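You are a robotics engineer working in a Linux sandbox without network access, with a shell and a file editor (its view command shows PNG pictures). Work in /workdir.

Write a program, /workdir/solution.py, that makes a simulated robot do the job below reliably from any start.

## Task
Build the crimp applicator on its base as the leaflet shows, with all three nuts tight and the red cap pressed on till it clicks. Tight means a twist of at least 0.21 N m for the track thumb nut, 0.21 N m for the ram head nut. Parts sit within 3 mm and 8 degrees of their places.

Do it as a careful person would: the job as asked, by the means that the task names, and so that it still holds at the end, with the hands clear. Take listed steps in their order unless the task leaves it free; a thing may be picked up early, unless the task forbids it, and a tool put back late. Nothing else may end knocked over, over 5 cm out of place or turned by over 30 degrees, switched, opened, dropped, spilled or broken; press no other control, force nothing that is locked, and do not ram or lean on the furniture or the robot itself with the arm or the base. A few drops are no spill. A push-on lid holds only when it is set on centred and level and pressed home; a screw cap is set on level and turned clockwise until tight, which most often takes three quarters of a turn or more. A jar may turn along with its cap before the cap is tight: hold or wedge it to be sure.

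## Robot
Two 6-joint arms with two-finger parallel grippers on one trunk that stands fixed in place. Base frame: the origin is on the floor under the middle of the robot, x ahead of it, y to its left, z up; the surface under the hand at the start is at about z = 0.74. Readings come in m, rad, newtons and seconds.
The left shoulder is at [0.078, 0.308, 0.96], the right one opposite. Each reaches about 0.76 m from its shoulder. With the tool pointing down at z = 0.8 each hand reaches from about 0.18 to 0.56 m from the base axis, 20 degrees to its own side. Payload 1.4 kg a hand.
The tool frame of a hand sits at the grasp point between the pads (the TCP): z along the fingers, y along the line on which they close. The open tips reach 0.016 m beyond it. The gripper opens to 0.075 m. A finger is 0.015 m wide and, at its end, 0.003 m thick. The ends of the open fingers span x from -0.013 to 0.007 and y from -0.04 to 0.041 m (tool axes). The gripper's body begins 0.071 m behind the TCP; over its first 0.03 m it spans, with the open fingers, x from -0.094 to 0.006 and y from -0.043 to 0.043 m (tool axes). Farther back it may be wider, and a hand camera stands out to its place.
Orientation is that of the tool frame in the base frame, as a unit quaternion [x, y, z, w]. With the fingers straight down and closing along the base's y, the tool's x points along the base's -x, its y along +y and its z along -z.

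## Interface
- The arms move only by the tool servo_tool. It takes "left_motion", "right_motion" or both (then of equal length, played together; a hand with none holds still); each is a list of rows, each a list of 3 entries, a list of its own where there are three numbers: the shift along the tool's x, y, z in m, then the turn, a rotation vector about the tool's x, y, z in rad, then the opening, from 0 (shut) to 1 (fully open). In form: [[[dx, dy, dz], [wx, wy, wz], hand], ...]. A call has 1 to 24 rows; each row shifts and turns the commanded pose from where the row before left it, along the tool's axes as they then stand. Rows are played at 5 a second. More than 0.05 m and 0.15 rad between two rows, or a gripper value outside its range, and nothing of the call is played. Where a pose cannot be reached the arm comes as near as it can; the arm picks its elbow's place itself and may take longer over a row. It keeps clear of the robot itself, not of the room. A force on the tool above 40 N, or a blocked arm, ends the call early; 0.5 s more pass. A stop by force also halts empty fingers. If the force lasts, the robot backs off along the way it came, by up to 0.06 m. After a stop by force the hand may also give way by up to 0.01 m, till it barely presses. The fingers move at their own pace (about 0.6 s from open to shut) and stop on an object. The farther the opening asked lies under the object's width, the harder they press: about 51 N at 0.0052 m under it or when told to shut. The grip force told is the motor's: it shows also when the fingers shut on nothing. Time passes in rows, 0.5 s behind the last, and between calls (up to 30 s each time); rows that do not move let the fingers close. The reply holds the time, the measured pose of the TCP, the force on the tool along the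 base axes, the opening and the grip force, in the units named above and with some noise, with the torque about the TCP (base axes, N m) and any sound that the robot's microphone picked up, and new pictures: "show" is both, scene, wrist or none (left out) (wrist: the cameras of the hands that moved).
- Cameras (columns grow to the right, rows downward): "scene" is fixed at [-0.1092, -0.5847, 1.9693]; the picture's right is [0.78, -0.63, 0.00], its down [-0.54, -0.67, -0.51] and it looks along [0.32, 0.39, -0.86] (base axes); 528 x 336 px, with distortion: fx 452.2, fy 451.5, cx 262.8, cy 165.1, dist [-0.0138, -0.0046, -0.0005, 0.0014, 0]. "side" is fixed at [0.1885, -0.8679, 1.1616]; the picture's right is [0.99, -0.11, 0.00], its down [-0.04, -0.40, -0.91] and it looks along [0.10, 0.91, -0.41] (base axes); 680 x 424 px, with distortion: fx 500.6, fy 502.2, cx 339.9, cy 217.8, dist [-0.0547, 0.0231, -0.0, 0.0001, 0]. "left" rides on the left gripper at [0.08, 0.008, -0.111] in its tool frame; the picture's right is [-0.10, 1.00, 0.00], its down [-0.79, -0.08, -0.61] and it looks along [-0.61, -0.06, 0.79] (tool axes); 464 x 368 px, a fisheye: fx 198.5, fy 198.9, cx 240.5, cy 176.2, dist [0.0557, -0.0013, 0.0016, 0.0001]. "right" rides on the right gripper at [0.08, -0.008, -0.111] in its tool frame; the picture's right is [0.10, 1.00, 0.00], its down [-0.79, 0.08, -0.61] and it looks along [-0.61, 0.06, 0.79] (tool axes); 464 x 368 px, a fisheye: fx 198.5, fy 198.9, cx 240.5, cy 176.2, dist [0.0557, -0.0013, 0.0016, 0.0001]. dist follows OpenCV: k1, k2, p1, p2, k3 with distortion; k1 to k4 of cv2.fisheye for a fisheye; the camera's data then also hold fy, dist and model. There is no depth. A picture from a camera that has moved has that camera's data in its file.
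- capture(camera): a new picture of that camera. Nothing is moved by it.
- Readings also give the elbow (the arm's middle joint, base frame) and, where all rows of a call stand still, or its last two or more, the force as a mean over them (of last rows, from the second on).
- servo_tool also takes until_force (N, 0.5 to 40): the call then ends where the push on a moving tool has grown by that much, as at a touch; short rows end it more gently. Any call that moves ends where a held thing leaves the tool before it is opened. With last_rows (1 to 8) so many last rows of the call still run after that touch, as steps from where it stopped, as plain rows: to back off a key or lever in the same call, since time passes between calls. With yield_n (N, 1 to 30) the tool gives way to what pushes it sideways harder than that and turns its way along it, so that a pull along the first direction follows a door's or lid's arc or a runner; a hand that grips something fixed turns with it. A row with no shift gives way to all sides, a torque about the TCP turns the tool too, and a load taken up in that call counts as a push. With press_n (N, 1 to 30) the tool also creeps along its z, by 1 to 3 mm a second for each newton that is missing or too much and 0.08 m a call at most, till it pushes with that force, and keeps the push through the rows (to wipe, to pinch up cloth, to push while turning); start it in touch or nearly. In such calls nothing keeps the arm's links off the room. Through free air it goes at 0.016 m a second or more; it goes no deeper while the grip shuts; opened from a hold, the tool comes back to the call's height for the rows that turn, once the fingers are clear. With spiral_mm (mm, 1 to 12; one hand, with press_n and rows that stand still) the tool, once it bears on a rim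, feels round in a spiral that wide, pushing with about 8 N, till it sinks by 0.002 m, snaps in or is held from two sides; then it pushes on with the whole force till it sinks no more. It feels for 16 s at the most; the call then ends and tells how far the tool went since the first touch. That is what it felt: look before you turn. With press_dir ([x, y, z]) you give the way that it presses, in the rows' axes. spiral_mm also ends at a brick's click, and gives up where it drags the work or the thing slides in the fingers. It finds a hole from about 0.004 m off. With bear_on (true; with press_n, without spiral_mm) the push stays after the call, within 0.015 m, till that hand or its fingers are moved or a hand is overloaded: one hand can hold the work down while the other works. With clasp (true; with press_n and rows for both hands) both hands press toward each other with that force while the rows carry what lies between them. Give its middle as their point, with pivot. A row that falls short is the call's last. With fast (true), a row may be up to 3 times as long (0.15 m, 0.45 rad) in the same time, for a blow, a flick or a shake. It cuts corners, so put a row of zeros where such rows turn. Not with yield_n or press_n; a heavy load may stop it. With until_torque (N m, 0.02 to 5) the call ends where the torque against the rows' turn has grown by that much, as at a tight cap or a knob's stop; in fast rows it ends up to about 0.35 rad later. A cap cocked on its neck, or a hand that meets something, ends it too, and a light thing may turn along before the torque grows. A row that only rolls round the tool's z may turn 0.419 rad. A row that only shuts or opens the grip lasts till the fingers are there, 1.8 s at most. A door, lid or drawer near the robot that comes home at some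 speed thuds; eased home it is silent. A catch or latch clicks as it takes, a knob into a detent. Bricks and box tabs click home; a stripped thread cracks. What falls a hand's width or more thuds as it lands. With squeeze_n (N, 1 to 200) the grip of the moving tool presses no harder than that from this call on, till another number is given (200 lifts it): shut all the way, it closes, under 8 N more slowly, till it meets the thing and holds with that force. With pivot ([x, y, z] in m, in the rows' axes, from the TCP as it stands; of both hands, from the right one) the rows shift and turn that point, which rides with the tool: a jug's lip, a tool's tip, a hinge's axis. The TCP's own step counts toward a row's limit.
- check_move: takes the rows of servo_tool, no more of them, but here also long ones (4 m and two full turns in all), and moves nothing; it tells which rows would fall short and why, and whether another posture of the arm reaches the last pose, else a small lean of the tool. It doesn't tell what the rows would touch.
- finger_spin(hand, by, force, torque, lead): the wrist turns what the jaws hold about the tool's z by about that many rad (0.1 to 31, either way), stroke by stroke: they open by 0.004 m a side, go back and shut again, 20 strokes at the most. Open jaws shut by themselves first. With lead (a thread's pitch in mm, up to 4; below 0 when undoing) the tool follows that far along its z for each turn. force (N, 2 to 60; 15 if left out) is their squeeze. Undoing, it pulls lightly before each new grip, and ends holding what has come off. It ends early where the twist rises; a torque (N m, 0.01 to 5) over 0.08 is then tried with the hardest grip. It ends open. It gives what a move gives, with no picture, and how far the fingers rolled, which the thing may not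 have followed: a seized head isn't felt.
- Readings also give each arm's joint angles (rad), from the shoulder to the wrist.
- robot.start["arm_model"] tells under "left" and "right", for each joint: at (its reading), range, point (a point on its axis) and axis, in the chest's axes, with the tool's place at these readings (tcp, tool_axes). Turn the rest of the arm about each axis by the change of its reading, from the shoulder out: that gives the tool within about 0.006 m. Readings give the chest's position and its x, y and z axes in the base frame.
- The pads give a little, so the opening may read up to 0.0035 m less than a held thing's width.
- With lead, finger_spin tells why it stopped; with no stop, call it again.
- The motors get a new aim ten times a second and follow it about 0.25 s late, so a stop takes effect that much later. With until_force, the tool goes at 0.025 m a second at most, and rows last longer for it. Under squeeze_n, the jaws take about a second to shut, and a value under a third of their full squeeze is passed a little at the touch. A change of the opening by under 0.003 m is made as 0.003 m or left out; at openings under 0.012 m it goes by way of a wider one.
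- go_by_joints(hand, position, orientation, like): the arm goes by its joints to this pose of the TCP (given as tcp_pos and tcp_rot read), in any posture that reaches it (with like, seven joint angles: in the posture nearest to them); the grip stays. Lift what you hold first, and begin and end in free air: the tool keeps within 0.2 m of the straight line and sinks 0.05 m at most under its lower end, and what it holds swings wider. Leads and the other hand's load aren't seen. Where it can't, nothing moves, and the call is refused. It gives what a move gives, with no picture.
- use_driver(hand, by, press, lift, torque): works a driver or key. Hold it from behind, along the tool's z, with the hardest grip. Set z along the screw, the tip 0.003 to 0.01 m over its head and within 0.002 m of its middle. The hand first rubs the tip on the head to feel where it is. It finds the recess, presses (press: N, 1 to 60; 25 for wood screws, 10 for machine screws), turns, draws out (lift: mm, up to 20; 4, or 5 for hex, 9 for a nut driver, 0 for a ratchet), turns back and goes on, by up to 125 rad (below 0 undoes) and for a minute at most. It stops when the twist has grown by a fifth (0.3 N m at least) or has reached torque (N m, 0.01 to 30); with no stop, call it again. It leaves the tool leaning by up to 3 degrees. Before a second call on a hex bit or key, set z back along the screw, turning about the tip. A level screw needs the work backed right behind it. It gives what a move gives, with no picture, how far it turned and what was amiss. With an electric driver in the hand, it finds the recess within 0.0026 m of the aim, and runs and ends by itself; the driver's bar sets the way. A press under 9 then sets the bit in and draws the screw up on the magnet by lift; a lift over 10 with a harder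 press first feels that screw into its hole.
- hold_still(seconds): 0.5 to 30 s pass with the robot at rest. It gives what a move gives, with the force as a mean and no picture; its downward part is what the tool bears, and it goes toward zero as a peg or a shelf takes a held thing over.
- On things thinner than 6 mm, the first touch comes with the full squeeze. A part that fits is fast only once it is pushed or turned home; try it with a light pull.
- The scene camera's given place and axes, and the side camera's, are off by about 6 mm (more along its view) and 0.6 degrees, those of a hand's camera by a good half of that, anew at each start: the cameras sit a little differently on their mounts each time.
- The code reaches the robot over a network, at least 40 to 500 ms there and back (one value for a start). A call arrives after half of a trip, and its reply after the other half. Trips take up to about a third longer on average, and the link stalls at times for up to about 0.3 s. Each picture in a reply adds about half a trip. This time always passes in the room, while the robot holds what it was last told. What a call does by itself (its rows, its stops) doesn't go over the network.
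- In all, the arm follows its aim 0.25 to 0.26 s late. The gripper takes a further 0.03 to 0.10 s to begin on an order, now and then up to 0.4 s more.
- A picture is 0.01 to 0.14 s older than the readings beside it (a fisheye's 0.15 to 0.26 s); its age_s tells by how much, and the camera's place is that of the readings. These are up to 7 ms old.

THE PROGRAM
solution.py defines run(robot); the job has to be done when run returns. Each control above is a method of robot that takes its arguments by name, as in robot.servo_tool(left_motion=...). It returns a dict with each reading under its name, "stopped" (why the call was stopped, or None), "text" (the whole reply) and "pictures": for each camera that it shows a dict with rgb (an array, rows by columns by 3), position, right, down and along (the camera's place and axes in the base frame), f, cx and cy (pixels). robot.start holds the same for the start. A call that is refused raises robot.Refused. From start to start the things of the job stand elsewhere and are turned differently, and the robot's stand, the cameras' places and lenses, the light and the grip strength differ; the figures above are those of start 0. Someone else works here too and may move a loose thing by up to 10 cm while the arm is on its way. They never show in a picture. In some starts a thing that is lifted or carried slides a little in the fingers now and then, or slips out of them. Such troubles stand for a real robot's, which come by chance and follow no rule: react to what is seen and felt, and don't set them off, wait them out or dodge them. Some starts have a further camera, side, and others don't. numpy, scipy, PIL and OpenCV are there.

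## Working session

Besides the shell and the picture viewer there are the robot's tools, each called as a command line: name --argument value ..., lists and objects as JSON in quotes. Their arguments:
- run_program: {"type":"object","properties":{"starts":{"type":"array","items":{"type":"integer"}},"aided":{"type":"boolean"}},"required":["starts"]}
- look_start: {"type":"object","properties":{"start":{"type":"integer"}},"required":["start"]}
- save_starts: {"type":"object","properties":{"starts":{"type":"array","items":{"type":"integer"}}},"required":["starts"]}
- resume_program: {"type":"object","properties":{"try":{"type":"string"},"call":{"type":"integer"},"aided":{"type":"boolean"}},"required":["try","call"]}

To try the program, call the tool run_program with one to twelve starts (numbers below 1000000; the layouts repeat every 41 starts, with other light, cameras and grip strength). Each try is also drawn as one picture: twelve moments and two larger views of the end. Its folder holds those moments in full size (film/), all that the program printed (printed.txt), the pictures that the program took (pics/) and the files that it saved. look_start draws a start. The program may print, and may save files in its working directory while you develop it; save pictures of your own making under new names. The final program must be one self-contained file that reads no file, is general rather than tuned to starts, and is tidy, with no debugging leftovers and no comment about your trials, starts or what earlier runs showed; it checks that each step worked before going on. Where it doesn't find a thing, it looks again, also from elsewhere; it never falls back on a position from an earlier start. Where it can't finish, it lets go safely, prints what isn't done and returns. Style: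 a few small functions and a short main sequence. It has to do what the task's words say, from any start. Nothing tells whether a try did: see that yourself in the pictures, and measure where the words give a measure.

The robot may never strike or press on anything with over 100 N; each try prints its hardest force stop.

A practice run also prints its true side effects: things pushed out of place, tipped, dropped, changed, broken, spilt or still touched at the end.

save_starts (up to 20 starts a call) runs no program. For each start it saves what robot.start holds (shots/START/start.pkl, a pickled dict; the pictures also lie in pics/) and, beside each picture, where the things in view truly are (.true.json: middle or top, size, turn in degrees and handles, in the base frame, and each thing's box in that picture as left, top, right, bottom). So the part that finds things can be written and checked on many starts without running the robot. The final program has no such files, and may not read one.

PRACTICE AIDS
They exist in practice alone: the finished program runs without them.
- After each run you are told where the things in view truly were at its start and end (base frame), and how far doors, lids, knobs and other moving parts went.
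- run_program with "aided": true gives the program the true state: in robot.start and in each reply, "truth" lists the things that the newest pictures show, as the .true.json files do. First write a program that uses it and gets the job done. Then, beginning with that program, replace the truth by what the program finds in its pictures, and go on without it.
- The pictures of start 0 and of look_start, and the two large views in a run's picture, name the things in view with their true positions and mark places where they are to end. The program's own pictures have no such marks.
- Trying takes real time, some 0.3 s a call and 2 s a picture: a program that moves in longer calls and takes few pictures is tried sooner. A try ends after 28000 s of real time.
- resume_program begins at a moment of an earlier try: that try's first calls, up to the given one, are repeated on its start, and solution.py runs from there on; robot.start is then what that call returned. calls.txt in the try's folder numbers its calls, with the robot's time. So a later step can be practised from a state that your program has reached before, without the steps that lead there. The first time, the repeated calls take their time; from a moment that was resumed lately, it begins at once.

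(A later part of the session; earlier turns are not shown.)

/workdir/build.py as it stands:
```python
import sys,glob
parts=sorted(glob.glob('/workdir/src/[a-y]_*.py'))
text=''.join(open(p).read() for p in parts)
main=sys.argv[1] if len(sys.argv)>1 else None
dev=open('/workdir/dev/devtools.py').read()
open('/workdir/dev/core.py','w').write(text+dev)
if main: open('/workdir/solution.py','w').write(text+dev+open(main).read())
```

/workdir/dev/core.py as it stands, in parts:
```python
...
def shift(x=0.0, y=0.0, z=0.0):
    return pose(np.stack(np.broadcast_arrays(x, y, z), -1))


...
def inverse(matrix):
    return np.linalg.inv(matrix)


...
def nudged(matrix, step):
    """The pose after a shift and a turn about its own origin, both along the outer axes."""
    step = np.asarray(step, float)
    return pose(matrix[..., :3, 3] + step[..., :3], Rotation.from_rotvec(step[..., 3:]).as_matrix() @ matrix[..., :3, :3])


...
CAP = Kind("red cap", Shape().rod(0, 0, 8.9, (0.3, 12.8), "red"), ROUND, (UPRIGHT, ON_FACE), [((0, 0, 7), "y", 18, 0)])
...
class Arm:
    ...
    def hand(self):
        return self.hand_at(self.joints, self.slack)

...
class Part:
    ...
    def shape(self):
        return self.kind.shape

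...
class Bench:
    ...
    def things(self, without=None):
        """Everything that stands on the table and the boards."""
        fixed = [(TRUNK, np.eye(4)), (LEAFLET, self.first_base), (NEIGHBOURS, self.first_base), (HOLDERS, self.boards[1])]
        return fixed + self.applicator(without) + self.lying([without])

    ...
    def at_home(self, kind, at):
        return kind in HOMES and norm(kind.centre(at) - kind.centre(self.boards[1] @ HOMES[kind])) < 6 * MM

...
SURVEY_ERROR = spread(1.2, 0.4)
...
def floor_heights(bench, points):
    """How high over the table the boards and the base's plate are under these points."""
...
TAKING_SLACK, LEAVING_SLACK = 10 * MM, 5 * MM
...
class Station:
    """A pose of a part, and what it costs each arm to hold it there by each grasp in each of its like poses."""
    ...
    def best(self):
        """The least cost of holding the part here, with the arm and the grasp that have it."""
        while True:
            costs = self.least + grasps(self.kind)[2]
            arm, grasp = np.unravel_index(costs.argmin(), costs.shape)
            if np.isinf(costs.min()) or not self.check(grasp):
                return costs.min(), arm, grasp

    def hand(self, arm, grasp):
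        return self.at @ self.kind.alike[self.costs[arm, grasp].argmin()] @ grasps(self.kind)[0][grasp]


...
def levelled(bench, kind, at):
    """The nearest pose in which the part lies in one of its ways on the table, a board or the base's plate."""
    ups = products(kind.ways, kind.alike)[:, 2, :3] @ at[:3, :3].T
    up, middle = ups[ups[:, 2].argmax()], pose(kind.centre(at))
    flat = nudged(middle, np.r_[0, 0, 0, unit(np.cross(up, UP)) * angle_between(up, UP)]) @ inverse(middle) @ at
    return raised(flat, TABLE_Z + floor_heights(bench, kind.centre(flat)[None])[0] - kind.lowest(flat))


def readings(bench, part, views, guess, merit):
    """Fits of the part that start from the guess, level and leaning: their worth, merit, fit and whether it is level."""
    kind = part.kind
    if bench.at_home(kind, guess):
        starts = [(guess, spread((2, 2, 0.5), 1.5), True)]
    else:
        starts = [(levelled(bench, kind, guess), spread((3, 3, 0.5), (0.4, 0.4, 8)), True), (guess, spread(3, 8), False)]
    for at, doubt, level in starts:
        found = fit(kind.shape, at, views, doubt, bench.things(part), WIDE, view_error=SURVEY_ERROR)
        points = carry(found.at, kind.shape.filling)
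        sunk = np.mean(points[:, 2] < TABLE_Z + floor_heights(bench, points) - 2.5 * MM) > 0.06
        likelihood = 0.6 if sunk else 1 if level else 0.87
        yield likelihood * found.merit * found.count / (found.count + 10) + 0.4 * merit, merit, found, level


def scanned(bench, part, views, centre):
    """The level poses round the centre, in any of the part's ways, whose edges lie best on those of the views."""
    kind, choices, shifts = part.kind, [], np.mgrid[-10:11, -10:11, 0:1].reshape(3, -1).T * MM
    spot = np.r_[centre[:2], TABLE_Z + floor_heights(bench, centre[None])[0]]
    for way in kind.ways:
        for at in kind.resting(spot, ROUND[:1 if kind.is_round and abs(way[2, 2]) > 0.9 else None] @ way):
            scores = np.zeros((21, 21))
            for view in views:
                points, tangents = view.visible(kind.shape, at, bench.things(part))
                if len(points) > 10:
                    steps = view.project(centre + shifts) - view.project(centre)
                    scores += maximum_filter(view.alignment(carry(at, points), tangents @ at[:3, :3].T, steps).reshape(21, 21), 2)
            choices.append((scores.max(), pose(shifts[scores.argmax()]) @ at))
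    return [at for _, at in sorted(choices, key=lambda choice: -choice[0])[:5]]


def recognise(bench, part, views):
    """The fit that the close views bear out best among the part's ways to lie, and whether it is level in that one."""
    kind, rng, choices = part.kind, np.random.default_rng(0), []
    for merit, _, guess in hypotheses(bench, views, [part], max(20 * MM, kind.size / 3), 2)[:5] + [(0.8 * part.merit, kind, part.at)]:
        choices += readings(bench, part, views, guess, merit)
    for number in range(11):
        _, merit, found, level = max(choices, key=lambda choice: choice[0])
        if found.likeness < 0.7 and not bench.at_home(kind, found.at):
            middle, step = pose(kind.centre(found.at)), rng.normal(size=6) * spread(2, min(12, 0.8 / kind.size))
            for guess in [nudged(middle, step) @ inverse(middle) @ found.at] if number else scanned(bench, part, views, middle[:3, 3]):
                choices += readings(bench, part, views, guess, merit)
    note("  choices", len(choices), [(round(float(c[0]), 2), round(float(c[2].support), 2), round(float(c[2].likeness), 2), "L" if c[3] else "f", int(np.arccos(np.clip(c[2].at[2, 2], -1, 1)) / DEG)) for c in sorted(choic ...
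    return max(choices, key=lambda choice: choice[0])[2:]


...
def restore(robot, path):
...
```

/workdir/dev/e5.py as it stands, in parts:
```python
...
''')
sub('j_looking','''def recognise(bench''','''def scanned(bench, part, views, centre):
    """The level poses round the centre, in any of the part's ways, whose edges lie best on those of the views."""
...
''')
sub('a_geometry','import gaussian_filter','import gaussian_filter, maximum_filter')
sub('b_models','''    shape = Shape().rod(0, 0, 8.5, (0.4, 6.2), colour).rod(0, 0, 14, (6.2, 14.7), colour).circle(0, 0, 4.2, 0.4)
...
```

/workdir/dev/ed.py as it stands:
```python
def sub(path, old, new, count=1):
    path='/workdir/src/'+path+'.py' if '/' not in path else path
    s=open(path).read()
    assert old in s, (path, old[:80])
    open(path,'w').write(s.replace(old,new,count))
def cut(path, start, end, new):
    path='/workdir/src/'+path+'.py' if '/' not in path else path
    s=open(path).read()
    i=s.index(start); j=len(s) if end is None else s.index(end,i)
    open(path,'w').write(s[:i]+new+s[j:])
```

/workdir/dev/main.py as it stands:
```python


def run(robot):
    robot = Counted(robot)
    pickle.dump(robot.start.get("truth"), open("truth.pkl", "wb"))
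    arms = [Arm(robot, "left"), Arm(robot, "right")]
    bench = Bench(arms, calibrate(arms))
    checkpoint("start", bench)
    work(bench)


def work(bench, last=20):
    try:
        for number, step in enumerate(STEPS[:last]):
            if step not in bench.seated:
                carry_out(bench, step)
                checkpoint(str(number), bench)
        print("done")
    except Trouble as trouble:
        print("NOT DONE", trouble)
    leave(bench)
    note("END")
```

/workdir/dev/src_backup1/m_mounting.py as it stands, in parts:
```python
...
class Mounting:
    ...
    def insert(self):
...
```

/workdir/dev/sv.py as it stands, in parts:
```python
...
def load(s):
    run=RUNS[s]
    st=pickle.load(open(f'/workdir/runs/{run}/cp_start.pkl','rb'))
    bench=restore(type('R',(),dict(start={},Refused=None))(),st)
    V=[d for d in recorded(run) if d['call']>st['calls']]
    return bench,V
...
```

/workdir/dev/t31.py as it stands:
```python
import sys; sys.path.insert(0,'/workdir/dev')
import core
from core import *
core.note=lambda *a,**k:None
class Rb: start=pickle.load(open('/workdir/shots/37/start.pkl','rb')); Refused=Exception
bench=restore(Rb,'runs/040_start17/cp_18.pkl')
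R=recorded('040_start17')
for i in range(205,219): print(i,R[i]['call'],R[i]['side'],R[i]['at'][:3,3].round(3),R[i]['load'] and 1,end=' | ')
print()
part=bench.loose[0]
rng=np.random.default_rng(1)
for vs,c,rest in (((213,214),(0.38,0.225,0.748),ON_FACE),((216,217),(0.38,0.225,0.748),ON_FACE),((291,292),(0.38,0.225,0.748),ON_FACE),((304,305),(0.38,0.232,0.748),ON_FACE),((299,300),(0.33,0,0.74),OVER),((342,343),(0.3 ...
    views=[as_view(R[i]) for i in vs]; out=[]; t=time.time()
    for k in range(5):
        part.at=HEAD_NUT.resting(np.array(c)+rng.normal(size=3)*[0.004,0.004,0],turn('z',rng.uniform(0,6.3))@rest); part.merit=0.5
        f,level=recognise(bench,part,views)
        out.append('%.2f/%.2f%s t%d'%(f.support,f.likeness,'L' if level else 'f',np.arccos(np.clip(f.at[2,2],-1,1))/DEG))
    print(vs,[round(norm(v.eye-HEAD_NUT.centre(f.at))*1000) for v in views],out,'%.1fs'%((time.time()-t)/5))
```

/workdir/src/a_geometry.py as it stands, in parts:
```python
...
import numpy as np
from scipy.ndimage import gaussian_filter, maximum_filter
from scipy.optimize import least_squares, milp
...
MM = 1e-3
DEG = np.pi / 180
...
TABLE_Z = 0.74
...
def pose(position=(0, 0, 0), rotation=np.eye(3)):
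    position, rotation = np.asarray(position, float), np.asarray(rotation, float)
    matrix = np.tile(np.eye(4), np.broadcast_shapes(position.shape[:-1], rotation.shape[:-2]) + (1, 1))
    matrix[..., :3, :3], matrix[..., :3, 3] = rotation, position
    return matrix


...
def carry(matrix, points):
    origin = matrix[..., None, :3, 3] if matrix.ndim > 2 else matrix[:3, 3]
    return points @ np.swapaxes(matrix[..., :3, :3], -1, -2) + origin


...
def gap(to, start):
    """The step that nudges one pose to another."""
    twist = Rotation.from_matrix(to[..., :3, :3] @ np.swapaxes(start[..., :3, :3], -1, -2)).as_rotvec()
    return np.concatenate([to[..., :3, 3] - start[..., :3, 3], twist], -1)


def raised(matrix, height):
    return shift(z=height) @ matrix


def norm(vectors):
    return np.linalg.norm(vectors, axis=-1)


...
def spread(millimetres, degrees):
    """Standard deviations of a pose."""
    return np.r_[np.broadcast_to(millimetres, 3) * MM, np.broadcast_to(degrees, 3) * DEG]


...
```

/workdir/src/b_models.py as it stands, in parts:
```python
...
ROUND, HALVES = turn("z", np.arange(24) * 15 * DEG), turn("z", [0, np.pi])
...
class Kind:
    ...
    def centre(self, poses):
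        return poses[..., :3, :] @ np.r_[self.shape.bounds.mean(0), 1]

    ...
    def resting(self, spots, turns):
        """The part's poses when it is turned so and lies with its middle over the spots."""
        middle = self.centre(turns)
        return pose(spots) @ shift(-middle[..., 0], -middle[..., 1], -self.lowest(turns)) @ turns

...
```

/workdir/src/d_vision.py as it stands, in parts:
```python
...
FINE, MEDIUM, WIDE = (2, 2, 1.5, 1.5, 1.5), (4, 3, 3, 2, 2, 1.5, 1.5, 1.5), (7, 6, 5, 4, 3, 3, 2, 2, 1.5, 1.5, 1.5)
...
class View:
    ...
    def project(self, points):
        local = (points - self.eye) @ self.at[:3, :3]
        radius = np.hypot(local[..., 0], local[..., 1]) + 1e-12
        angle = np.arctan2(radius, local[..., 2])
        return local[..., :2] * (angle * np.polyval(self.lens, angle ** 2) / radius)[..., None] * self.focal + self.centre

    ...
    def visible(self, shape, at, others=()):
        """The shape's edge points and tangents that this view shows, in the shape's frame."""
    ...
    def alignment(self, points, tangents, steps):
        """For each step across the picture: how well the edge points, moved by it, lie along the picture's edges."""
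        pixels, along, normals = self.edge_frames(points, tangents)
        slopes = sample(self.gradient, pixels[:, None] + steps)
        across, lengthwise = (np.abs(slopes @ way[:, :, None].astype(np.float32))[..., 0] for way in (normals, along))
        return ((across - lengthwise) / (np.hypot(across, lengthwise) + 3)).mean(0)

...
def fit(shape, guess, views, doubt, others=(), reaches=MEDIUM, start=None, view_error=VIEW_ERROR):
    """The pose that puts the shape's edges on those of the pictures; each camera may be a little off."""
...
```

View /workdir/v/a.png

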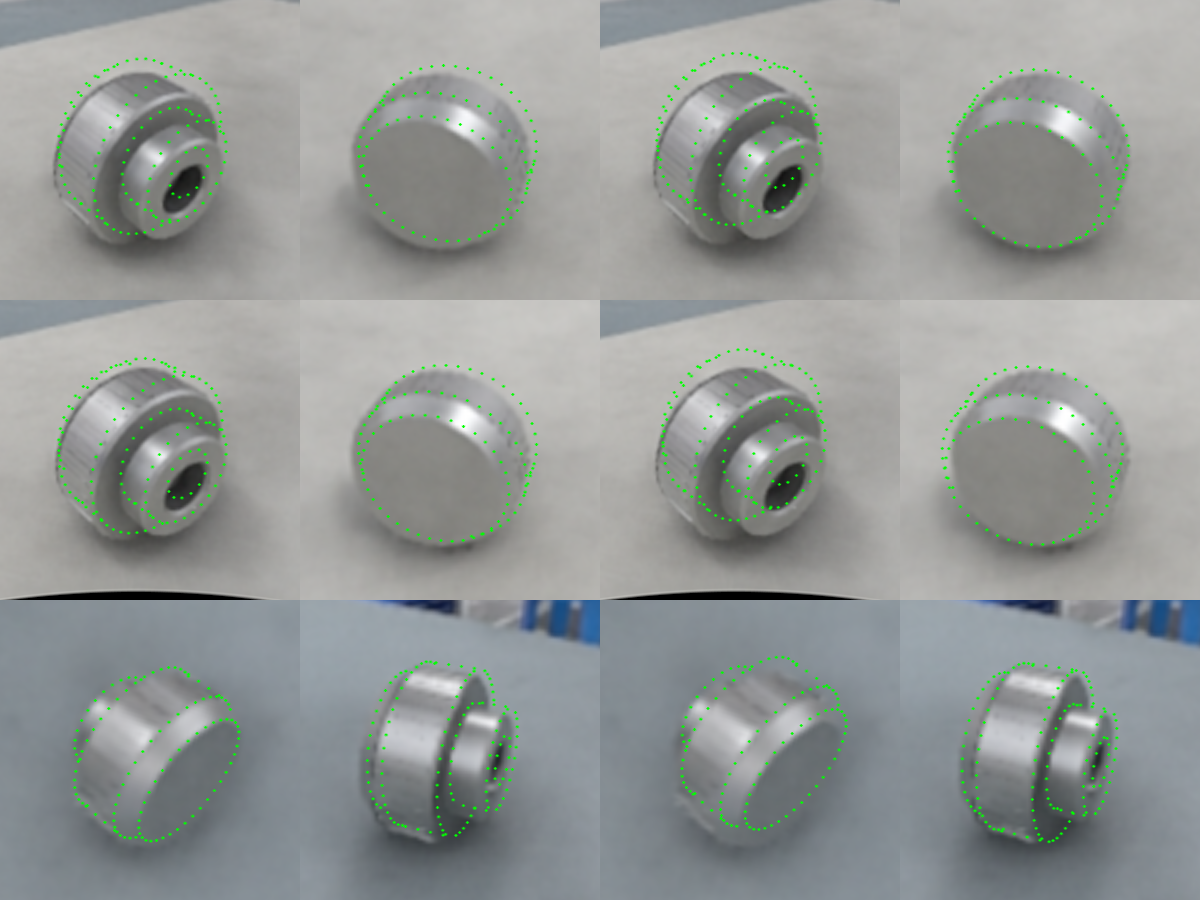

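```bash
cd /workdir && cat > dev/e6.py <<'EOF'
import sys; sys.path.insert(0,'/workdir/dev')
from ed import *
cut('j_looking','def readings(','''        points = carry(found.at, kind.shape.filling)''','''def readings(bench, part, views, guess, merit):
    """Fits of the part that start from the guess, level and leaning: their worth, merit, fit and whether it is level."""
    kind, flat = part.kind, levelled(bench, part.kind, guess)
    over = (kind.centre(guess) - kind.centre(flat))[2] * (norm(gap(flat, guess)[3:]) < 8 * DEG)
    if bench.at_home(kind, guess):
        starts = [(guess, guess, spread((2, 2, 0.5), 1.5), True)]
    else:
        starts = [(flat, raised(flat, np.clip(over, -3 * MM, 3 * MM)), spread((3, 3, 0.5), (0.4, 0.4, 8)), True),
                  (guess, guess, spread(3, 8), False)]
    for at, start, doubt, level in starts:
        found = fit(kind.shape, at, views, doubt, bench.things(part), WIDE, start, SURVEY_ERROR)
''')
cut('j_looking','def scanned(','def recognise(','''def scanned(bench, part, views, centre):
    """The level poses round the centre, in any of the part's ways, whose edges lie best on those of the views."""
    kind, choices, shifts = part.kind, [], np.moveaxis(np.mgrid[-9:10, -9:10, -2.8:2.9:1.4], 0, -1) * MM
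    spot = np.r_[centre[:2], TABLE_Z + floor_heights(bench, centre[None])[0]]
    for way in kind.ways:
        for at in kind.resting(spot, ROUND[:1 if kind.is_round and abs(way[2, 2]) > 0.9 else None] @ way):
            scores = np.zeros(shifts.shape[:3])
            for view in views:
                points, tangents = (each[::1 + len(each) // 70] for each in view.visible(kind.shape, at, bench.things(part)))
                if len(points) > 10:
                    steps = view.project(centre + shifts.reshape(-1, 3)) - view.project(centre)
                    scores += view.alignment(carry(at, points), tangents @ at[:3, :3].T, steps).reshape(scores.shape)
            choices.append((scores.max(), pose(shifts.reshape(-1, 3)[scores.argmax()]) @ at))
    return [at for _, at in sorted(choices, key=lambda choice: -choice[0])[:5]]


''')
sub('a_geometry','import gaussian_filter, maximum_filter','import gaussian_filter')
EOF
python dev/e6.py && python build.py dev/main.py && OMP_NUM_THREADS=1 python dev/t31.py | tail -6
```

```text
(213, 214) [96, 111] ['0.38/0.73L t89', '0.38/0.73L t89', '0.38/0.73L t89', '0.38/0.73L t89', '0.39/0.70L t89'] 1.8s
(216, 217) [81, 111] ['0.37/0.71L t89', '0.37/0.72L t89', '0.37/0.71L t89', '0.37/0.71L t89', '0.37/0.71L t89'] 1.8s
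(291, 292) [80, 110] ['0.40/0.72L t89', '0.39/0.73L t89', '0.39/0.72L t89', '0.40/0.72L t89', '0.40/0.72L t89'] 1.5s
(304, 305) [103, 108] ['0.39/0.67L t89', '0.39/0.66L t89', '0.41/0.65L t89', '0.40/0.65L t89', '0.39/0.66L t89'] 2.6s
(299, 300) [130, 115] ['0.41/0.70L t179', '0.40/0.72L t179', '0.40/0.70L t179', '0.41/0.70L t179', '0.41/0.72L t179'] 1.4s
(342, 343) [132, 106] ['0.33/0.58L t89', '0.33/0.58L t89', '0.33/0.56L t89', '0.34/0.56L t89', '0.33/0.56L t89'] 2.4s
```

```bash
cd /workdir && cat src/c_hand.py src/e_arm.py; grep -E "red cap" runs/040_start10/log.txt | cut -c1-100 | head -3; grep -o "red cap [^|]*" runs/040_start10/log.txt | head -3
```

```text
# ---------------------------------------------------------------- the robot's build

OPENING = 0.075
FINGER_TIP = 15.5 * MM
# Cross sections of a finger: z, x of its far and near edge, y of its inner and outer face.
FINGER = np.array([(15.5, -3.0, 5.7, -0.6, 3.05), (-12, -28.8, 6.2, 0.9, 7.6),
                   (-38, -55, 6.7, 2.3, 17.9), (-52.7, -95, 6.9, 3.1, 23.7), (-63.4, -95, 7.1, 3.7, 24.2)])
UPPER_ARM, FOREARM, WRIST, ELBOW_BEND, SHOULDER_OFFSET = 0.264, 0.2522, 0.074, 0.2402, 0.02
WRIST_TO_TCP = shift(0.044, 0, 0.1663)
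JOINT_LOW = np.array([-1.6, -1.0, 0.42, -1.48, -1.48, -2.0])
JOINT_HIGH = np.array([1.6, 1.9, 2.9, 1.48, 1.48, 2.0])
FINGERS_DOWN = turn("y", np.pi)


@lru_cache(None)
def hand_shape(millimetres_open):
    hand = Shape()
    for side in (1, -1):
        sections = [[(x, side * (millimetres_open / 2 + y), z) for x in (far, near) for y in (inner, outer)]
                    for z, far, near, inner, outer in FINGER]
        for lower, upper in zip(sections, sections[1:]):
            hand.solid(lower + upper, edges=False)
            hand.line(lower[3], upper[3])
        hand.line(sections[0][2], sections[3][2]).line(sections[0][0], sections[1][0], sections[2][0])
    half = max(46, millimetres_open / 2 + 24)
    hand.box((-97, 9), (-half, half), (-73, -60), edges=False).box((-100, 8), (-46, 46), (-92, -73), edges=False)
    hand.box((-106, -10), (-38, 38), (-215, -92), edges=False)
    return hand


@lru_cache(None)
def hand_with_camera(millimetres_open):
    hand = Shape()
    for corners in hand_shape(millimetres_open).corners:
        hand.solid(corners / MM, edges=False)
    return hand.box((-10, 75), (-14, 14), (-126, -110), edges=False).box((70, 103), (-22, 22), (-136, -101), edges=False)


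# The room round a hand that the other arm keeps out of.
HAND_ZONE = (Shape().box((-156, 58), (-96, 96), (-300, -20), edges=False).box((58, 140), (-60, 60), (-175, -65), edges=False)
             .box((-65, 35), (-65, 65), (-20, 45), edges=False))
LINK_ZONE = Shape().box((-90, 90), (-85, 85), (-60, 320), edges=False)


def shoulder(sign):
    return np.array([0.06, -0.3 * sign, 0.96])


def forward(sign, joints):
    """The hand's pose for the joint angles: swing, shoulder, elbow, wrist pitch, wrist yaw, roll."""
    swing, lift, elbow, pitch, yaw, roll = np.moveaxis(joints, -1, 0)
    slopes = np.stack([lift, lift + elbow - ELBOW_BEND, lift + elbow + pitch], -1)
    lengths = (UPPER_ARM, FOREARM, WRIST)
    wrist = shift(SHOULDER_OFFSET + np.sin(slopes) @ lengths, 0, np.cos(slopes) @ lengths)
    return (pose(shoulder(sign)) @ turn("z", swing) @ wrist @ turn("y", slopes[..., 2])
            @ turn("x", yaw) @ turn("z", roll) @ WRIST_TO_TCP)


def links(sign, joints):
    """The poses of the upper arm and the forearm, with z along them."""
    upper = pose(shoulder(sign)) @ turn("z", joints[0]) @ shift(SHOULDER_OFFSET) @ turn("y", joints[1])
    return upper, upper @ shift(z=UPPER_ARM) @ turn("y", joints[2] - ELBOW_BEND)


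def backward(sign, hands):
    """The joint angles for the hand's pose; NaN where it is out of reach."""
    wrist = hands @ inverse(WRIST_TO_TCP)
    x, y, z = np.moveaxis(wrist[..., :3, 3] - shoulder(sign), -1, 0)
    swing = np.arctan2(y, x)
    axes = turn("z", -swing) @ wrist
    slope = np.arctan2(axes[..., 0, 2], axes[..., 2, 2]) % (2 * np.pi)
    out, up = np.hypot(x, y) - SHOULDER_OFFSET - WRIST * np.sin(slope), z - WRIST * np.cos(slope)
    with np.errstate(invalid="ignore"):
        bend = np.arccos((out ** 2 + up ** 2 - UPPER_ARM ** 2 - FOREARM ** 2) / (2 * UPPER_ARM * FOREARM))
    lift = np.arctan2(out, up) - np.arctan2(FOREARM * np.sin(bend), UPPER_ARM + FOREARM * np.cos(bend))
    return np.stack([swing, lift, bend + ELBOW_BEND, slope - lift - bend - ELBOW_BEND,
                     np.arcsin(np.clip(-axes[..., 1, 2], -1, 1)), np.arctan2(axes[..., 1, 0], axes[..., 1, 1])], -1)


def joint_room(joints):
    """How far the joints are from their ends, in rad; negative where the posture can't be had."""
    return np.nan_to_num(np.minimum(joints - JOINT_LOW, JOINT_HIGH - joints).min(-1), nan=-1)


def jacobian(sign, joints):
    return gap(forward(sign, joints + 1e-6 * np.eye(6)), forward(sign, joints)).T / 1e-6


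def weight_levers(sign, joints):
    """Roughly the torques that the arm's own weight puts on its joints, in N m."""
    _, lift, elbow, pitch, yaw, _ = np.moveaxis(joints, -1, 0)
    slope = lift + elbow + pitch
    on_wrist = (0.65 + 0.6 * np.cos(yaw)) * np.sin(slope)
    on_elbow = on_wrist + 5.0 * np.sin(lift + elbow - ELBOW_BEND)
    on_yaw = 0.6 * np.sin(yaw) * np.cos(slope)
    return np.stack([0 * lift, on_elbow + 8.2 * np.sin(lift), on_elbow, on_wrist, on_yaw, 0 * lift], -1)


# ---------------------------------------------------------------- one arm

FRICTION = np.array([0.17, 0.8, 0.33, 0.22, 0.25, 0.2]) * DEG
STIFFNESS = np.array([80.0, 80, 80, 20, 12, 10])
BACKLASH = 0.16 * DEG
SHOULDER = np.array([0, 1, 0, 0, 0, 0])
PARKED = np.array([0, 0.1, 1.62, 1.42, 0, 0])
# Doubts about an arm's joint zeros, sag, backlash, stand and camera mount.
TUNING_DOUBT = np.r_[spread(0, 3)[3:], spread(0, 3)[3:], np.array([0.01, 0.1, 0.15, 0.6, 0.6, 0.01]) * DEG,
                     np.array([0.2, 0.04, 0.04, 0.04, 0.04, 0.1]) * DEG, spread(3, 0.7), spread(3.5, 0.4)]


class Arm:
    def __init__(self, robot, side):
        self.robot, self.side, self.sign = robot, side, {"right": 1, "left": -1}[side]
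        self.tuning, self.slack, self.droop = np.zeros(30), np.zeros(6), np.zeros(6)
        self.joints, self.grip, self.load, self.stop, self.heard = None, 1.0, None, "", ""
        self.read(robot.start)
        self.aim = forward(self.sign, self.joints)
        self.told_mount = inverse(self.aim) @ camera_pose(robot.start["pictures"][side])
        self.sight = View(robot.start["pictures"][side], self.told_mount)

    def read(self, reply):
        """Takes in a reply; the joint angles are sharpened with the finer reading of the hand's pose."""
        self.reply = reply
        angles = np.array(reply[self.side + "_joint angles"])[[0, 1, 3, 4, 5, 6]] - [0, 0, 0, 0, np.pi / 2, 0]
        joints = angles * [self.sign, 1, 1, 1, self.sign, self.sign]
        told = pose(reply[self.side + "_tcp_pos"], Rotation.from_quat(reply[self.side + "_tcp_rot"]).as_matrix())
        noise = np.r_[spread(0.1, 0.07), np.full(6, 0.04 * DEG)]
        rates = np.vstack([jacobian(self.sign, joints), np.eye(6)]) / noise[:, None]
        errors = np.r_[gap(told, forward(self.sign, joints)), np.zeros(6)] / noise
        self.pass_through(joints + np.linalg.lstsq(rates, errors, rcond=None)[0])
        self.width, self.force = reply[self.side + "_width"], np.array(reply[self.side + "_wrist_force"])

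    def call(self, tool, **arguments):
        try:
            reply = getattr(self.robot, tool)(**arguments)
        except self.robot.Refused as refusal:
            raise Trouble(f"the {self.side} arm refused a move: {refusal}") from None
        self.heard += " ".join(line for line in reply["text"].split("\n") if line.startswith("heard"))
        if "heard" in reply["text"]:
            note("  ", [line for line in reply["text"].split("\n") if "heard" in line])
        return reply

    def pass_through(self, joints):
        if self.joints is not None:
            self.slack = np.clip(self.slack + (joints - self.joints) / BACKLASH, -1, 1)
        self.joints = joints

    def errors(self, joints, slack, tuning):
        return tuning[:6] + tuning[6:12] * weight_levers(self.sign, joints) - tuning[12:18] * slack

    def stand(self, tuning):
        foot = pose(shoulder(self.sign))
        return nudged(foot, tuning[18:24]) @ inverse(foot)

    def hand_at(self, joints, slack=0.0, tuning=None):
        """Where the hand truly is when the motors read these angles."""
        tuning = self.tuning if tuning is None else tuning
        return self.stand(tuning) @ forward(self.sign, joints + self.errors(joints, slack, tuning))

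    def joints_for(self, hands):
        true = backward(self.sign, inverse(self.stand(self.tuning)) @ hands)
        joints = true
        for _ in range(3):
            joints = true - self.errors(joints, 0.0, self.tuning)
        return joints

    @property
    def hand(self):
        return self.hand_at(self.joints, self.slack)

    @property
    def mount(self):
        return nudged(self.told_mount, self.tuning[24:])

    def would_see(self, hands, points):
        """For each pose of the open hand and each point: whether the camera would have it in its picture."""
        local, sight = carry(inverse(hands), points).reshape(-1, 3), self.sight.moved(self.mount)
        shown = sight.within(sight.project(local), 12)
        shown[shown] = ~hidden(sight.eye, local[shown], hand_shape(75).planes, -3 * MM)
        return shown.reshape(len(hands), -1)

    def body(self):
        """The hand and what it holds, as things in the room."""
        things = [(hand_with_camera(round(self.width / MM)), self.hand)]
        return things + [(self.load.shape, self.hand @ self.load.in_hand)] if self.load else things

    def zones(self):
        return [(LINK_ZONE, at) for at in links(self.sign, self.joints)] + [(HAND_ZONE, self.hand)]

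    def look(self):
        """A picture from the hand's camera, taken again if the arm had not come to rest."""
        for _ in range(4):
            before = self.joints
            reply = self.call("servo_tool", **{self.side + "_motion": [[[0, 0, 0], [0, 0, 0], self.grip]]}, show="wrist")
            self.read(reply)
            if np.abs(self.joints - before).max() < 0.5 * DEG:
                break
            note("  not at rest", (self.joints - before) / DEG)
        picture = reply["pictures"][self.side]
        record(self, reply)
        riders = [(hand_shape(round(self.width / MM)), self.hand)]
        if self.load:
            riders.append((self.load.shape, self.hand @ self.load.in_hand))
        return View(picture, self.hand @ self.mount, riders)

    def send(self, aims, grip=None, rest=2, **options):
        """Plays the motor aims as rows, with one grip for all or one for each. Returns whether all were played."""
        targets = list(forward(self.sign, np.reshape(aims, (-1, 6))))
        grips = np.clip(np.broadcast_to(self.grip if grip is None else grip, max(len(targets), 1)), 0, 1).tolist()
        limits = np.array([0.048, 0.145]) * (3 if options.get("fast") else 1)
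        last, rows, self.grip = self.aim, [], grips[-1]
        for target, opening in zip(targets, grips):
            start, way = last, gap(target, last)
            count = int((norm(way.reshape(2, 3)) / limits).max()) + 1
            for i in range(count):
                following = nudged(start, way * (i + 1) / count)
                last, step = following, gap(inverse(last) @ following, np.eye(4)).round(7)
                rows.append([step[:3].tolist(), step[3:].tolist(), opening])
        rows += [[[0, 0, 0], [0, 0, 0], self.grip]] * rest
        for first in range(0, len(rows), 24):
            reply = self.call("servo_tool", **{self.side + "_motion": rows[first:first + 24]}, **options)
            if reply["stopped"] or "short" in reply["text"]:
                note("stopped:", reply["stopped"], [line for line in reply["text"].split("\n") if "short" in line])
                self.read(reply)
                self.aim, self.grip, self.stop = forward(self.sign, self.joints), grips[0], reply["stopped"] or ""
                self.anchor(forward(self.sign, self.aim_for(self.joints)))
                return False
        self.aim, self.reply = last, reply
        return True

    def anchor(self, aim):
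        """Aims the motors at a pose near by, so that the commanded pose is known exactly."""
        like = np.insert(self.joints * [self.sign, 1, 1, 1, self.sign, self.sign] + [0, 0, 0, 0, np.pi / 2, 0], 2, 0)
        with contextlib.suppress(Trouble):
            self.read(self.call("go_by_joints", hand=self.side, position=aim[:3, 3].tolist(), like=like.tolist(),
                                orientation=Rotation.from_matrix(aim[:3, :3]).as_quat().tolist()))
            self.aim = aim

    def follow(self, path, grip=None, rest=2, free=True, push=0.0):
        """Moves through the joint angles of the path, with the aims leading by the joints' friction."""
        aims, last, way = [], self.joints, np.zeros(6)
        for joints in path:
            moving = np.abs(joints - last) > 0.03 * DEG
            way, last = np.where(moving, np.sign(joints - last), way), np.where(moving, joints, last)
            aims.append(self.aim_for(joints) + way * FRICTION)
        if not self.send(np.array(aims) + push, grip, rest):
            raise Surprise(f"the {self.side} arm was stopped")
        for joints in path[:-1]:
            self.pass_through(joints)
        self.read(self.reply)
        if free:
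            self.droop = np.clip(self.droop + 0.4 * (path[-1] - self.joints), -1.5 * DEG, 1.5 * DEG)

    def strain(self, joints, force):
        """How far the aims must lead the joints for the hand to bear on something with this force."""
        return jacobian(self.sign, joints)[:3].T @ force / STIFFNESS

    def aim_for(self, joints):
        """The aims that hold the joints at these angles against the weight of the arm and its load."""
        return joints + self.droop + (self.strain(joints, self.load.kind.weight * UP) if self.load else 0)

    def bear(self, joints, force, shake=0):
        """Pushes toward the posture with the force, shaking the joints loose so many times."""
        lead = self.strain(joints, force)
        aim = self.aim_for(joints) + lead + FRICTION * SHOULDER * np.sign(lead)
        signs = np.array([(1, 0, 1, -1, 1, 1), (1, 0, -1, 1, -1, -1), (-1, 0, -1, 1, -1, 1), (-1, 0, 1, -1, 1, -1)] * shake)
        if not self.send([aim, *(aim + signs.reshape(-1, 6) * (2 * FRICTION + 0.3 * DEG)), aim], rest=1):
            raise Trouble(f"the {self.side} arm was stopped")
        self.read(self.reply)

    def straight(self, start, goal, pace):
        """The joint angles along a straight line of the hand."""
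        step = gap(goal, start)
        count = int(max(norm(step[:3]) / pace, norm(step[3:]) / 0.12)) + 1
        path = self.joints_for(nudged(start, np.arange(1, count + 1)[:, None] / count * step))
        if joint_room(path).min() < -0.04:
            raise Trouble(f"the {self.side} arm can't go straight there")
        return path

    def glide(self, goal, pace=10 * MM, **options):
        self.follow(self.straight(self.hand_at(self.joints), goal, pace), **options)

    def open_to(self, width, rest=3, **options):
        self.send([], width / OPENING, rest, **options)
        self.read(self.reply)

    def bulk(self, joints, things, width=None, limit=15 * MM):
        """How far the hand and its load stay from the things in these postures."""
        hands = self.hand_at(joints)
        room = clearance(hand_with_camera(round((width or self.width) / MM)), hands, things, limit)
        if self.load:
            room = np.minimum(room, clearance(self.load.shape, hands @ self.load.in_hand, things, limit))
        return room

    def between(self, start, goal, pace):
        hands = forward(self.sign, np.linspace(start, goal, 9))
        steps = gap(hands[1:], hands[:-1])
        count = max(8 * norm(steps[:, :3]).max() / pace, 8 * norm(steps[:, 3:]).max() / 0.13, np.abs(goal - start).max() / 0.11)
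        return np.linspace(start, goal, int(count) + 2)[1:]

    def exits(self, joints):
        """Postures over this one: straight up if that is in reach, else by raising the shoulder."""
        heights = np.array([0.03, 0.06, 0.1, 0.14, 0.2])
        over = self.joints_for(raised(self.hand_at(joints), heights))
        lifted = np.clip(joints + heights[:, None] / 0.45 * [0, -1, 0, 1, 0, 0], JOINT_LOW, JOINT_HIGH)
        return np.where(joint_room(over)[:, None] > 0.02, over, lifted)

    def route(self, goal, things, width):
        """The shortest chain of postures that leads clear of the things."""
        hubs = [PARKED + [swing * self.sign, 0, 0, 0, 0, 0] for swing in (-0.5, 0, 0.45)]
        stops = np.array([self.joints, goal, *self.exits(self.joints), *self.exits(goal), *hubs])
        places = self.hand_at(stops)[:, :3, 3]
        lengths = norm(places[:, None] - places) + 0.05 * norm(stops[:, None] - stops) + 0.01
        end_rooms, clear = self.bulk(stops[:2], things, width) - 1.5 * MM, set()
        while True:
            before, chain = dijkstra(lengths, indices=1, return_predecessors=True)[1], [0]
            if before[0] < 0:
                raise Trouble(f"the {self.side} arm finds no clear way")
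            while chain[-1] != 1:
                chain.append(before[chain[-1]])
            for a, b in sorted(set(zip(chain, chain[1:])) - clear):
                leg = self.between(stops[a], stops[b], 12 * MM)
                from_ends = norm(self.hand_at(leg)[:, None, :3, 3] - places[:2])
                needed = np.minimum(14 * MM, (end_rooms + 0.15 * np.maximum(from_ends - 0.03, 0)).min(1))
                if (self.bulk(leg, things, width) < needed).any():
                    lengths[a, b] = lengths[b, a] = np.inf
                    break
                clear.add((a, b))
            else:
                return stops[chain]

    def travel(self, goal, things, width=None):
        """Goes to the posture by a way that stays clear of the things, and opens to the width as it arrives."""
        if joint_room(goal) < -0.02:
            raise Trouble(f"the {self.side} arm can't reach there")
        if width and width < self.width - 3 * MM:
            self.open_to(width, rest=1)
        stops, path = self.route(goal, things, self.width), []
        for a, b in zip(stops, stops[1:]):
            path += [*self.between(a, b, 0.03), b]
        grips = np.full(len(path), self.grip)
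        if width and width > self.width + 3 * MM:
            cramped = np.flatnonzero(self.bulk(np.array(path[:-2] or path), things, width) < 10 * MM)
            grips[min(cramped.max(initial=-1) + 2, len(path) - 1):] = width / OPENING
        self.follow(path, grips, rest=0)
 112 parts pivot bush 0.74 [41,241] t4 | wire anvil 0.79 [-102,-205] t3 | insulation anvil 0.53 [-20
 401 parts track spacer 0.80 [-212,374] t95 | red cap 0.71 [152,68] t8 | feed track 0.89 [-166,315] 
 460 STEP 6 red cap attempt 0
red cap 0.66 [152,68] t0 
red cap 0.71 [152,68] t8 
red cap attempt 0
```

```bash
cd /workdir && ls shots | tr '\n' ' '; cat > dev/t33.py <<'EOF'
import pickle,numpy as np,cv2,json,glob,os
for s in range(41):
    d=pickle.load(open(f'/workdir/shots/{s}/start.pkl','rb'))
    tr=json.load(open(glob.glob(f'/workdir/shots/{s}/pics/*scene*.true.json')[0])) if glob.glob(f'/workdir/shots/{s}/pics/*scene*.true.json') else None
    things=tr if isinstance(tr,list) else tr.get('things',tr)
    base=[t for t in things if 'base' in t['name']]
    bc=np.array(base[0].get('centre',base[0].get('middle'))) if base else None
    out=[]
    for cam in ('scene','side'):
        p=d['pictures'].get(cam)
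        if p is None: continue
        im=p['rgb'].astype(float)+3
        m=((np.log(im[...,0]/im[...,1])>0.62)&(np.abs(np.log(im[...,2]/im[...,1]))<0.25)).astype(np.uint8)
        n,lab,st,cen=cv2.connectedComponentsWithStats(m)
        for k in range(1,n):
            if st[k,4]<4: continue
            r=np.array(p['along'])+np.array(p['right'])*(cen[k,0]-p['cx'])/p['f']+np.array(p['down'])*(cen[k,1]-p['cy'])/p['f']
            q=np.array(p['position'])+r*(0.75-p['position'][2])/r[2]
            if bc is not None and -0.3<q[0]-bc[0]<0.175 and -0.3<q[1]-bc[1]<0.6: out.append((cam,int(st[k,4]),(q[:2]*1000).round().astype(int).tolist(),((q-bc)[:2]*1000).round().astype(int).tolist()))
    print(s,bc[:2] if bc is not None else None,out)
EOF
python dev/t33.py | cut -c1-200
```

```text
0 1 10 11 12 13 14 15 16 17 18 19 2 20 21 22 23 24 25 26 27 28 29 3 30 31 32 33 34 35 36 37 38 39 4 40 41 42 43 44 45 5 6 7 8 9 0 [0.435 0.02 ] [('scene', 12, [455, 200], [20, 180]), ('side', 42, [484, 221], [49, 201])]
1 [0.485 0.07 ] [('side', 13, [624, 119], [139, 49])]
2 [ 0.535 -0.03 ] [('scene', 41, [634, 69], [99, 99])]
3 [ 0.485 -0.03 ] [('scene', 36, [600, 77], [115, 107])]
4 [0.432 0.125] [('scene', 22, [548, 181], [116, 56])]
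5 [0.485 0.02 ] [('scene', 32, [523, 198], [38, 178]), ('side', 24, [539, 221], [54, 201])]
6 [0.485 0.12 ] [('scene', 28, [576, 219], [91, 99]), ('side', 70, [567, 225], [82, 105]), ('side', 6, [192, 405], [-293, 285])]
7 [ 0.535 -0.03 ] [('side', 62, [583, 139], [48, 169])]
8 [ 0.485 -0.03 ] []
9 [ 0.585 -0.03 ] [('scene', 32, [615, 108], [30, 138]), ('side', 24, [629, 110], [44, 140])]
10 [0.585 0.07 ] [('scene', 27, [745, 141], [160, 71]), ('side', 52, [738, 131], [153, 61])]
11 [0.425 0.031] [('scene', 37, [468, 179], [43, 148]), ('side', 83, [485, 164], [60, 133])]
12 [0.485 0.02 ] [('scene', 32, [628, 65], [143, 45]), ('side', 37, [625, 83], [140, 63])]
13 [0.485 0.12 ] [('scene', 50, [579, 205], [94, 85]), ('side', 4, [366, 256], [-119, 136])]
14 [0.485 0.02 ] [('scene', 35, [623, 71], [138, 51]), ('side', 49, [621, 55], [136, 35])]
15 [0.585 0.02 ] [('scene', 18, [626, 150], [41, 130]), ('side', 18, [617, 159], [32, 139])]
16 [ 0.485 -0.08 ] [('scene', 30, [525, 101], [40, 181]), ('side', 49, [539, 58], [54, 138])]
17 [ 0.485 -0.08 ] [('scene', 32, [620, -16], [135, 64]), ('side', 60, [615, -5], [130, 75])]
18 [ 0.535 -0.03 ] [('scene', 24, [671, 78], [136, 108])]
19 [ 0.485 -0.03 ] [('scene', 36, [527, 138], [42, 168]), ('side', 4, [564, 185], [79, 215])]
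20 [ 0.485 -0.03 ] [('scene', 47, [626, 48], [141, 78]), ('side', 25, [627, 96], [142, 126])]
21 [ 0.535 -0.03 ] [('scene', 30, [580, 146], [45, 176]), ('side', 30, [601, 189], [66, 219])]
22 [ 0.485 -0.08 ] [('scene', 34, [587, -19], [102, 61])]
23 [0.485 0.07 ] [('scene', 52, [603, 184], [118, 114]), ('side', 52, [613, 188], [128, 118])]
24 [ 0.485 -0.08 ] [('scene', 26, [538, 64], [53, 144]), ('side', 19, [521, 66], [36, 146])]
25 [ 0.535 -0.08 ] [('scene', 46, [653, 19], [118, 99])]
26 [ 0.485 -0.03 ] [('scene', 46, [591, 85], [106, 115])]
27 [ 0.429 -0.018] [('scene', 22, [462, 165], [33, 183]), ('side', 24, [473, 163], [44, 181])]
28 [ 0.485 -0.08 ] [('scene', 18, [531, 121], [46, 201]), ('side', 77, [543, 83], [58, 163])]
29 [ 0.424 -0.056] [('scene', 33, [577, 25], [153, 81]), ('side', 37, [571, 49], [147, 105])]
30 [ 0.585 -0.03 ] [('scene', 30, [697, 76], [112, 106])]
31 [0.485 0.02 ] [('scene', 29, [586, 125], [101, 105])]
32 [0.535 0.02 ] [('scene', 37, [708, 90], [173, 70]), ('side', 40, [692, 92], [157, 72])]
33 [0.535 0.02 ] [('scene', 32, [585, 234], [50, 214]), ('side', 13, [578, 240], [43, 220])]
34 [0.585 0.07 ] [('scene', 21, [726, 146], [141, 76]), ('side', 69, [725, 142], [140, 72]), ('side', 4, [498, 300], [-87, 230])]
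35 [0.435 0.02 ] [('scene', 36, [478, 204], [43, 184]), ('side', 31, [499, 255], [64, 235])]
36 [ 0.475 -0.015] [('scene', 26, [514, 172], [39, 187]), ('side', 32, [529, 171], [54, 186])]
37 [0.485 0.02 ] [('scene', 56, [620, 118], [135, 98]), ('side', 49, [629, 132], [144, 112])]
38 [ 0.477 -0.054] [('scene', 28, [627, 27], [150, 81])]
39 [0.485 0.07 ] [('scene', 43, [598, 139], [113, 69]), ('side', 33, [597, 148], [112, 78]), ('side', 26, [250, 659], [-235, 589])]
40 [ 0.579 -0.015] [('scene', 14, [629, 189], [50, 204]), ('side', 32, [646, 124], [67, 139])]
```

```bash
cd /workdir && cat > dev/t34.py <<'EOF'
import sys; sys.path.insert(0,'/workdir/dev')
import core
from core import *
class Rb: start=pickle.load(open('/workdir/shots/37/start.pkl','rb')); Refused=Exception
bench=restore(Rb,'runs/040_start10/cp_5.pkl')
print(bench.base[:3,3], bench.boards[0][:3,3])
part=[p for p in bench.loose if p.kind is CAP][0]
print(part.centre)
base0,boards0=bench.base,bench.boards
loose0=[p.at for p in bench.loose]
for name,b,c in ((10,(585,70),(153,68)),(34,(585,70),(140,73)),(30,(585,-30),(108,106)),(32,(535,20),(158,72)),(18,(535,-30),(134,108)),(25,(535,-80),(118,99))):
    mv=shift((b[0]-585)*MM,(b[1]-70)*MM)
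    bench.base=bench.first_base=mv@base0; bench.boards=[mv@x for x in boards0]
    for p,a in zip(bench.loose,loose0): p.at=mv@a
    part.at=bench.base@shift(c[0]*MM,c[1]*MM); things=bench.things(part)
    print('layout',name)
    for ang in (0,10,20,30):
        row=[]
        for d in (range(0,360,45) if ang else [0]):
            mid=pose(part.centre)
            at=nudged(mid,np.r_[0,0,ang/10*MM,ang*DEG*np.cos(d*DEG),ang*DEG*np.sin(d*DEG),0])@inverse(mid)@part.at
            st=Station(bench,CAP,at,things,TAKING_SLACK,30*MM)
            cost,arm,g=st.best()
            row.append('%.1f'%cost+(' (t%.0f s%d)'%(np.arccos(-st.hand(arm,g)[2,2])/DEG,g//48%4) if np.isfinite(cost) else ''))
        print('  ',ang,row)
EOF
OMP_NUM_THREADS=1 python dev/t34.py; python - <<'EOF'
import pickle
d=pickle.load(open('/workdir/shots/10/start.pkl','rb'))
print([j['range'] for j in d['arm_model']['left']['joints']] if 'joints' in d['arm_model']['left'] else d['arm_model']['left'])
EOF
```

```text
[0.59 0.06 0.74] [0.54 0.34 0.74]
[0.74 0.12 0.75]
layout 10
   0 ['inf']
   10 ['inf', 'inf', 'inf', 'inf', 'inf', 'inf', 'inf', 'inf']
   20 ['inf', 'inf', 'inf', 'inf', 'inf', 'inf', 'inf', 'inf']
   30 ['inf', 'inf', 'inf', 'inf', 'inf', 'inf', 'inf', 'inf']
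layout 34
   0 ['inf']
   10 ['inf', 'inf', 'inf', 'inf', 'inf', 'inf', 'inf', '8.1 (t48 s3)']
   20 ['inf', 'inf', 'inf', 'inf', 'inf', 'inf', '7.0 (t48 s3)', 'inf']
   30 ['5.4 (t48 s3)', 'inf', 'inf', 'inf', 'inf', 'inf', '6.5 (t48 s3)', 'inf']
layout 30
   0 ['13.2 (t45 s0)']
   10 ['5.6 (t48 s3)', 'inf', 'inf', '14.2 (t46 s3)', '13.5 (t46 s3)', '4.2 (t47 s0)', '5.0 (t46 s0)', '6.7 (t48 s3)']
   20 ['4.9 (t47 s3)', '5.0 (t48 s3)', 'inf', '13.0 (t48 s3)', 'inf', '14.3 (t46 s3)', '5.0 (t46 s3)', 'inf']
   30 ['5.4 (t48 s3)', '3.0 (t46 s1)', '12.0 (t47 s3)', '14.5 (t50 s3)', 'inf', 'inf', '5.2 (t48 s3)', 'inf']
layout 32
   0 ['5.0 (t45 s0)']
   10 ['5.2 (t48 s3)', '11.3 (t44 s0)', 'inf', 'inf', 'inf', '4.6 (t47 s0)', '4.1 (t46 s0)', '5.1 (t48 s3)']
   20 ['4.9 (t51 s3)', '4.2 (t48 s0)', 'inf', 'inf', 'inf', '10.1 (t44 s3)', '3.7 (t48 s0)', 'inf']
   30 ['5.0 (t48 s3)', '3.3 (t46 s1)', '11.6 (t47 s3)', 'inf', 'inf', 'inf', '4.5 (t50 s0)', 'inf']
layout 18
   0 ['2.4 (t45 s1)']
   10 ['3.4 (t40 s0)', '2.3 (t43 s1)', '3.5 (t44 s0)', '3.4 (t41 s0)', '3.4 (t41 s0)', '3.6 (t47 s0)', '3.5 (t45 s0)', '4.5 (t41 s3)']
   20 ['3.4 (t40 s0)', '2.4 (t41 s1)', '2.4 (t41 s1)', '4.6 (t45 s3)', '4.7 (t47 s3)', '2.5 (t42 s1)', '3.3 (t42 s1)', '4.4 (t43 s3)']
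   30 ['3.5 (t42 s0)', '2.2 (t45 s2)', '4.7 (t39 s0)', '6.9 (t43 s3)', 'inf', '2.1 (t45 s2)', '3.5 (t43 s0)', 'inf']
layout 25
   0 ['2.8 (t45 s1)']
   10 ['3.6 (t46 s0)', '3.3 (t43 s1)', '4.4 (t44 s0)', 'inf', '4.2 (t43 s0)', '3.7 (t47 s0)', '3.6 (t45 s0)', '4.6 (t46 s3)']
   20 ['4.6 (t47 s3)', '2.7 (t48 s1)', '4.1 (t44 s0)', '8.0 (t45 s3)', '8.4 (t47 s3)', '5.1 (t42 s0)', '4.5 (t43 s3)', '4.5 (t43 s3)']
   30 ['3.9 (t42 s0)', '2.6 (t45 s2)', 'inf', '12.7 (t43 s3)', 'inf', '2.3 (t45 s2)', '6.8 (t48 s3)', '9.7 (t49 s3)']
{'at': [-0.5407, 0.09355, 0.0, 1.76278, 1.28107, 1.5783, -0.53809], 'range': [[-2.58309, 3.01942], [-1.53589, 2.05949], [0.0, 0.0], [0.03491, 3.05433], [-1.53589, 1.53589], [0.03491, 3.10669], [-2.05949, 2.05949]], 'point': [[0.06, 0.3, -0.0409], [0.0772, 0.3103, 0.0], [0.0772, 0.3103, 0.0], [0.0983, 0.323, 0.2628], [0.3143, 0.4527, 0.2514], [0.3484, 0.4732, 0.1776], [0.3146, 0.4532, 0.1421]], 'axis': [[0.0, 0.0, -1.0], [-0.5148, 0.8573, 0.0], [0.0, 0.0, 0.0], [-0.5148, 0.8573, 0.0], [-0.5148, 0.8573, 0.0], [0.8573, 0.5148, 0.0042], [0.0002, -0.0086, 1.0]], 'slides': [False, False, False, False, False, False, False], 'tcp': [0.2706, 0.4542, 0.0111], 'tool_axes': [[-1.0, -0.0028, 0.0002], [-0.0028, 1.0, 0.0086], [-0.0002, 0.0086, -1.0]]}
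```

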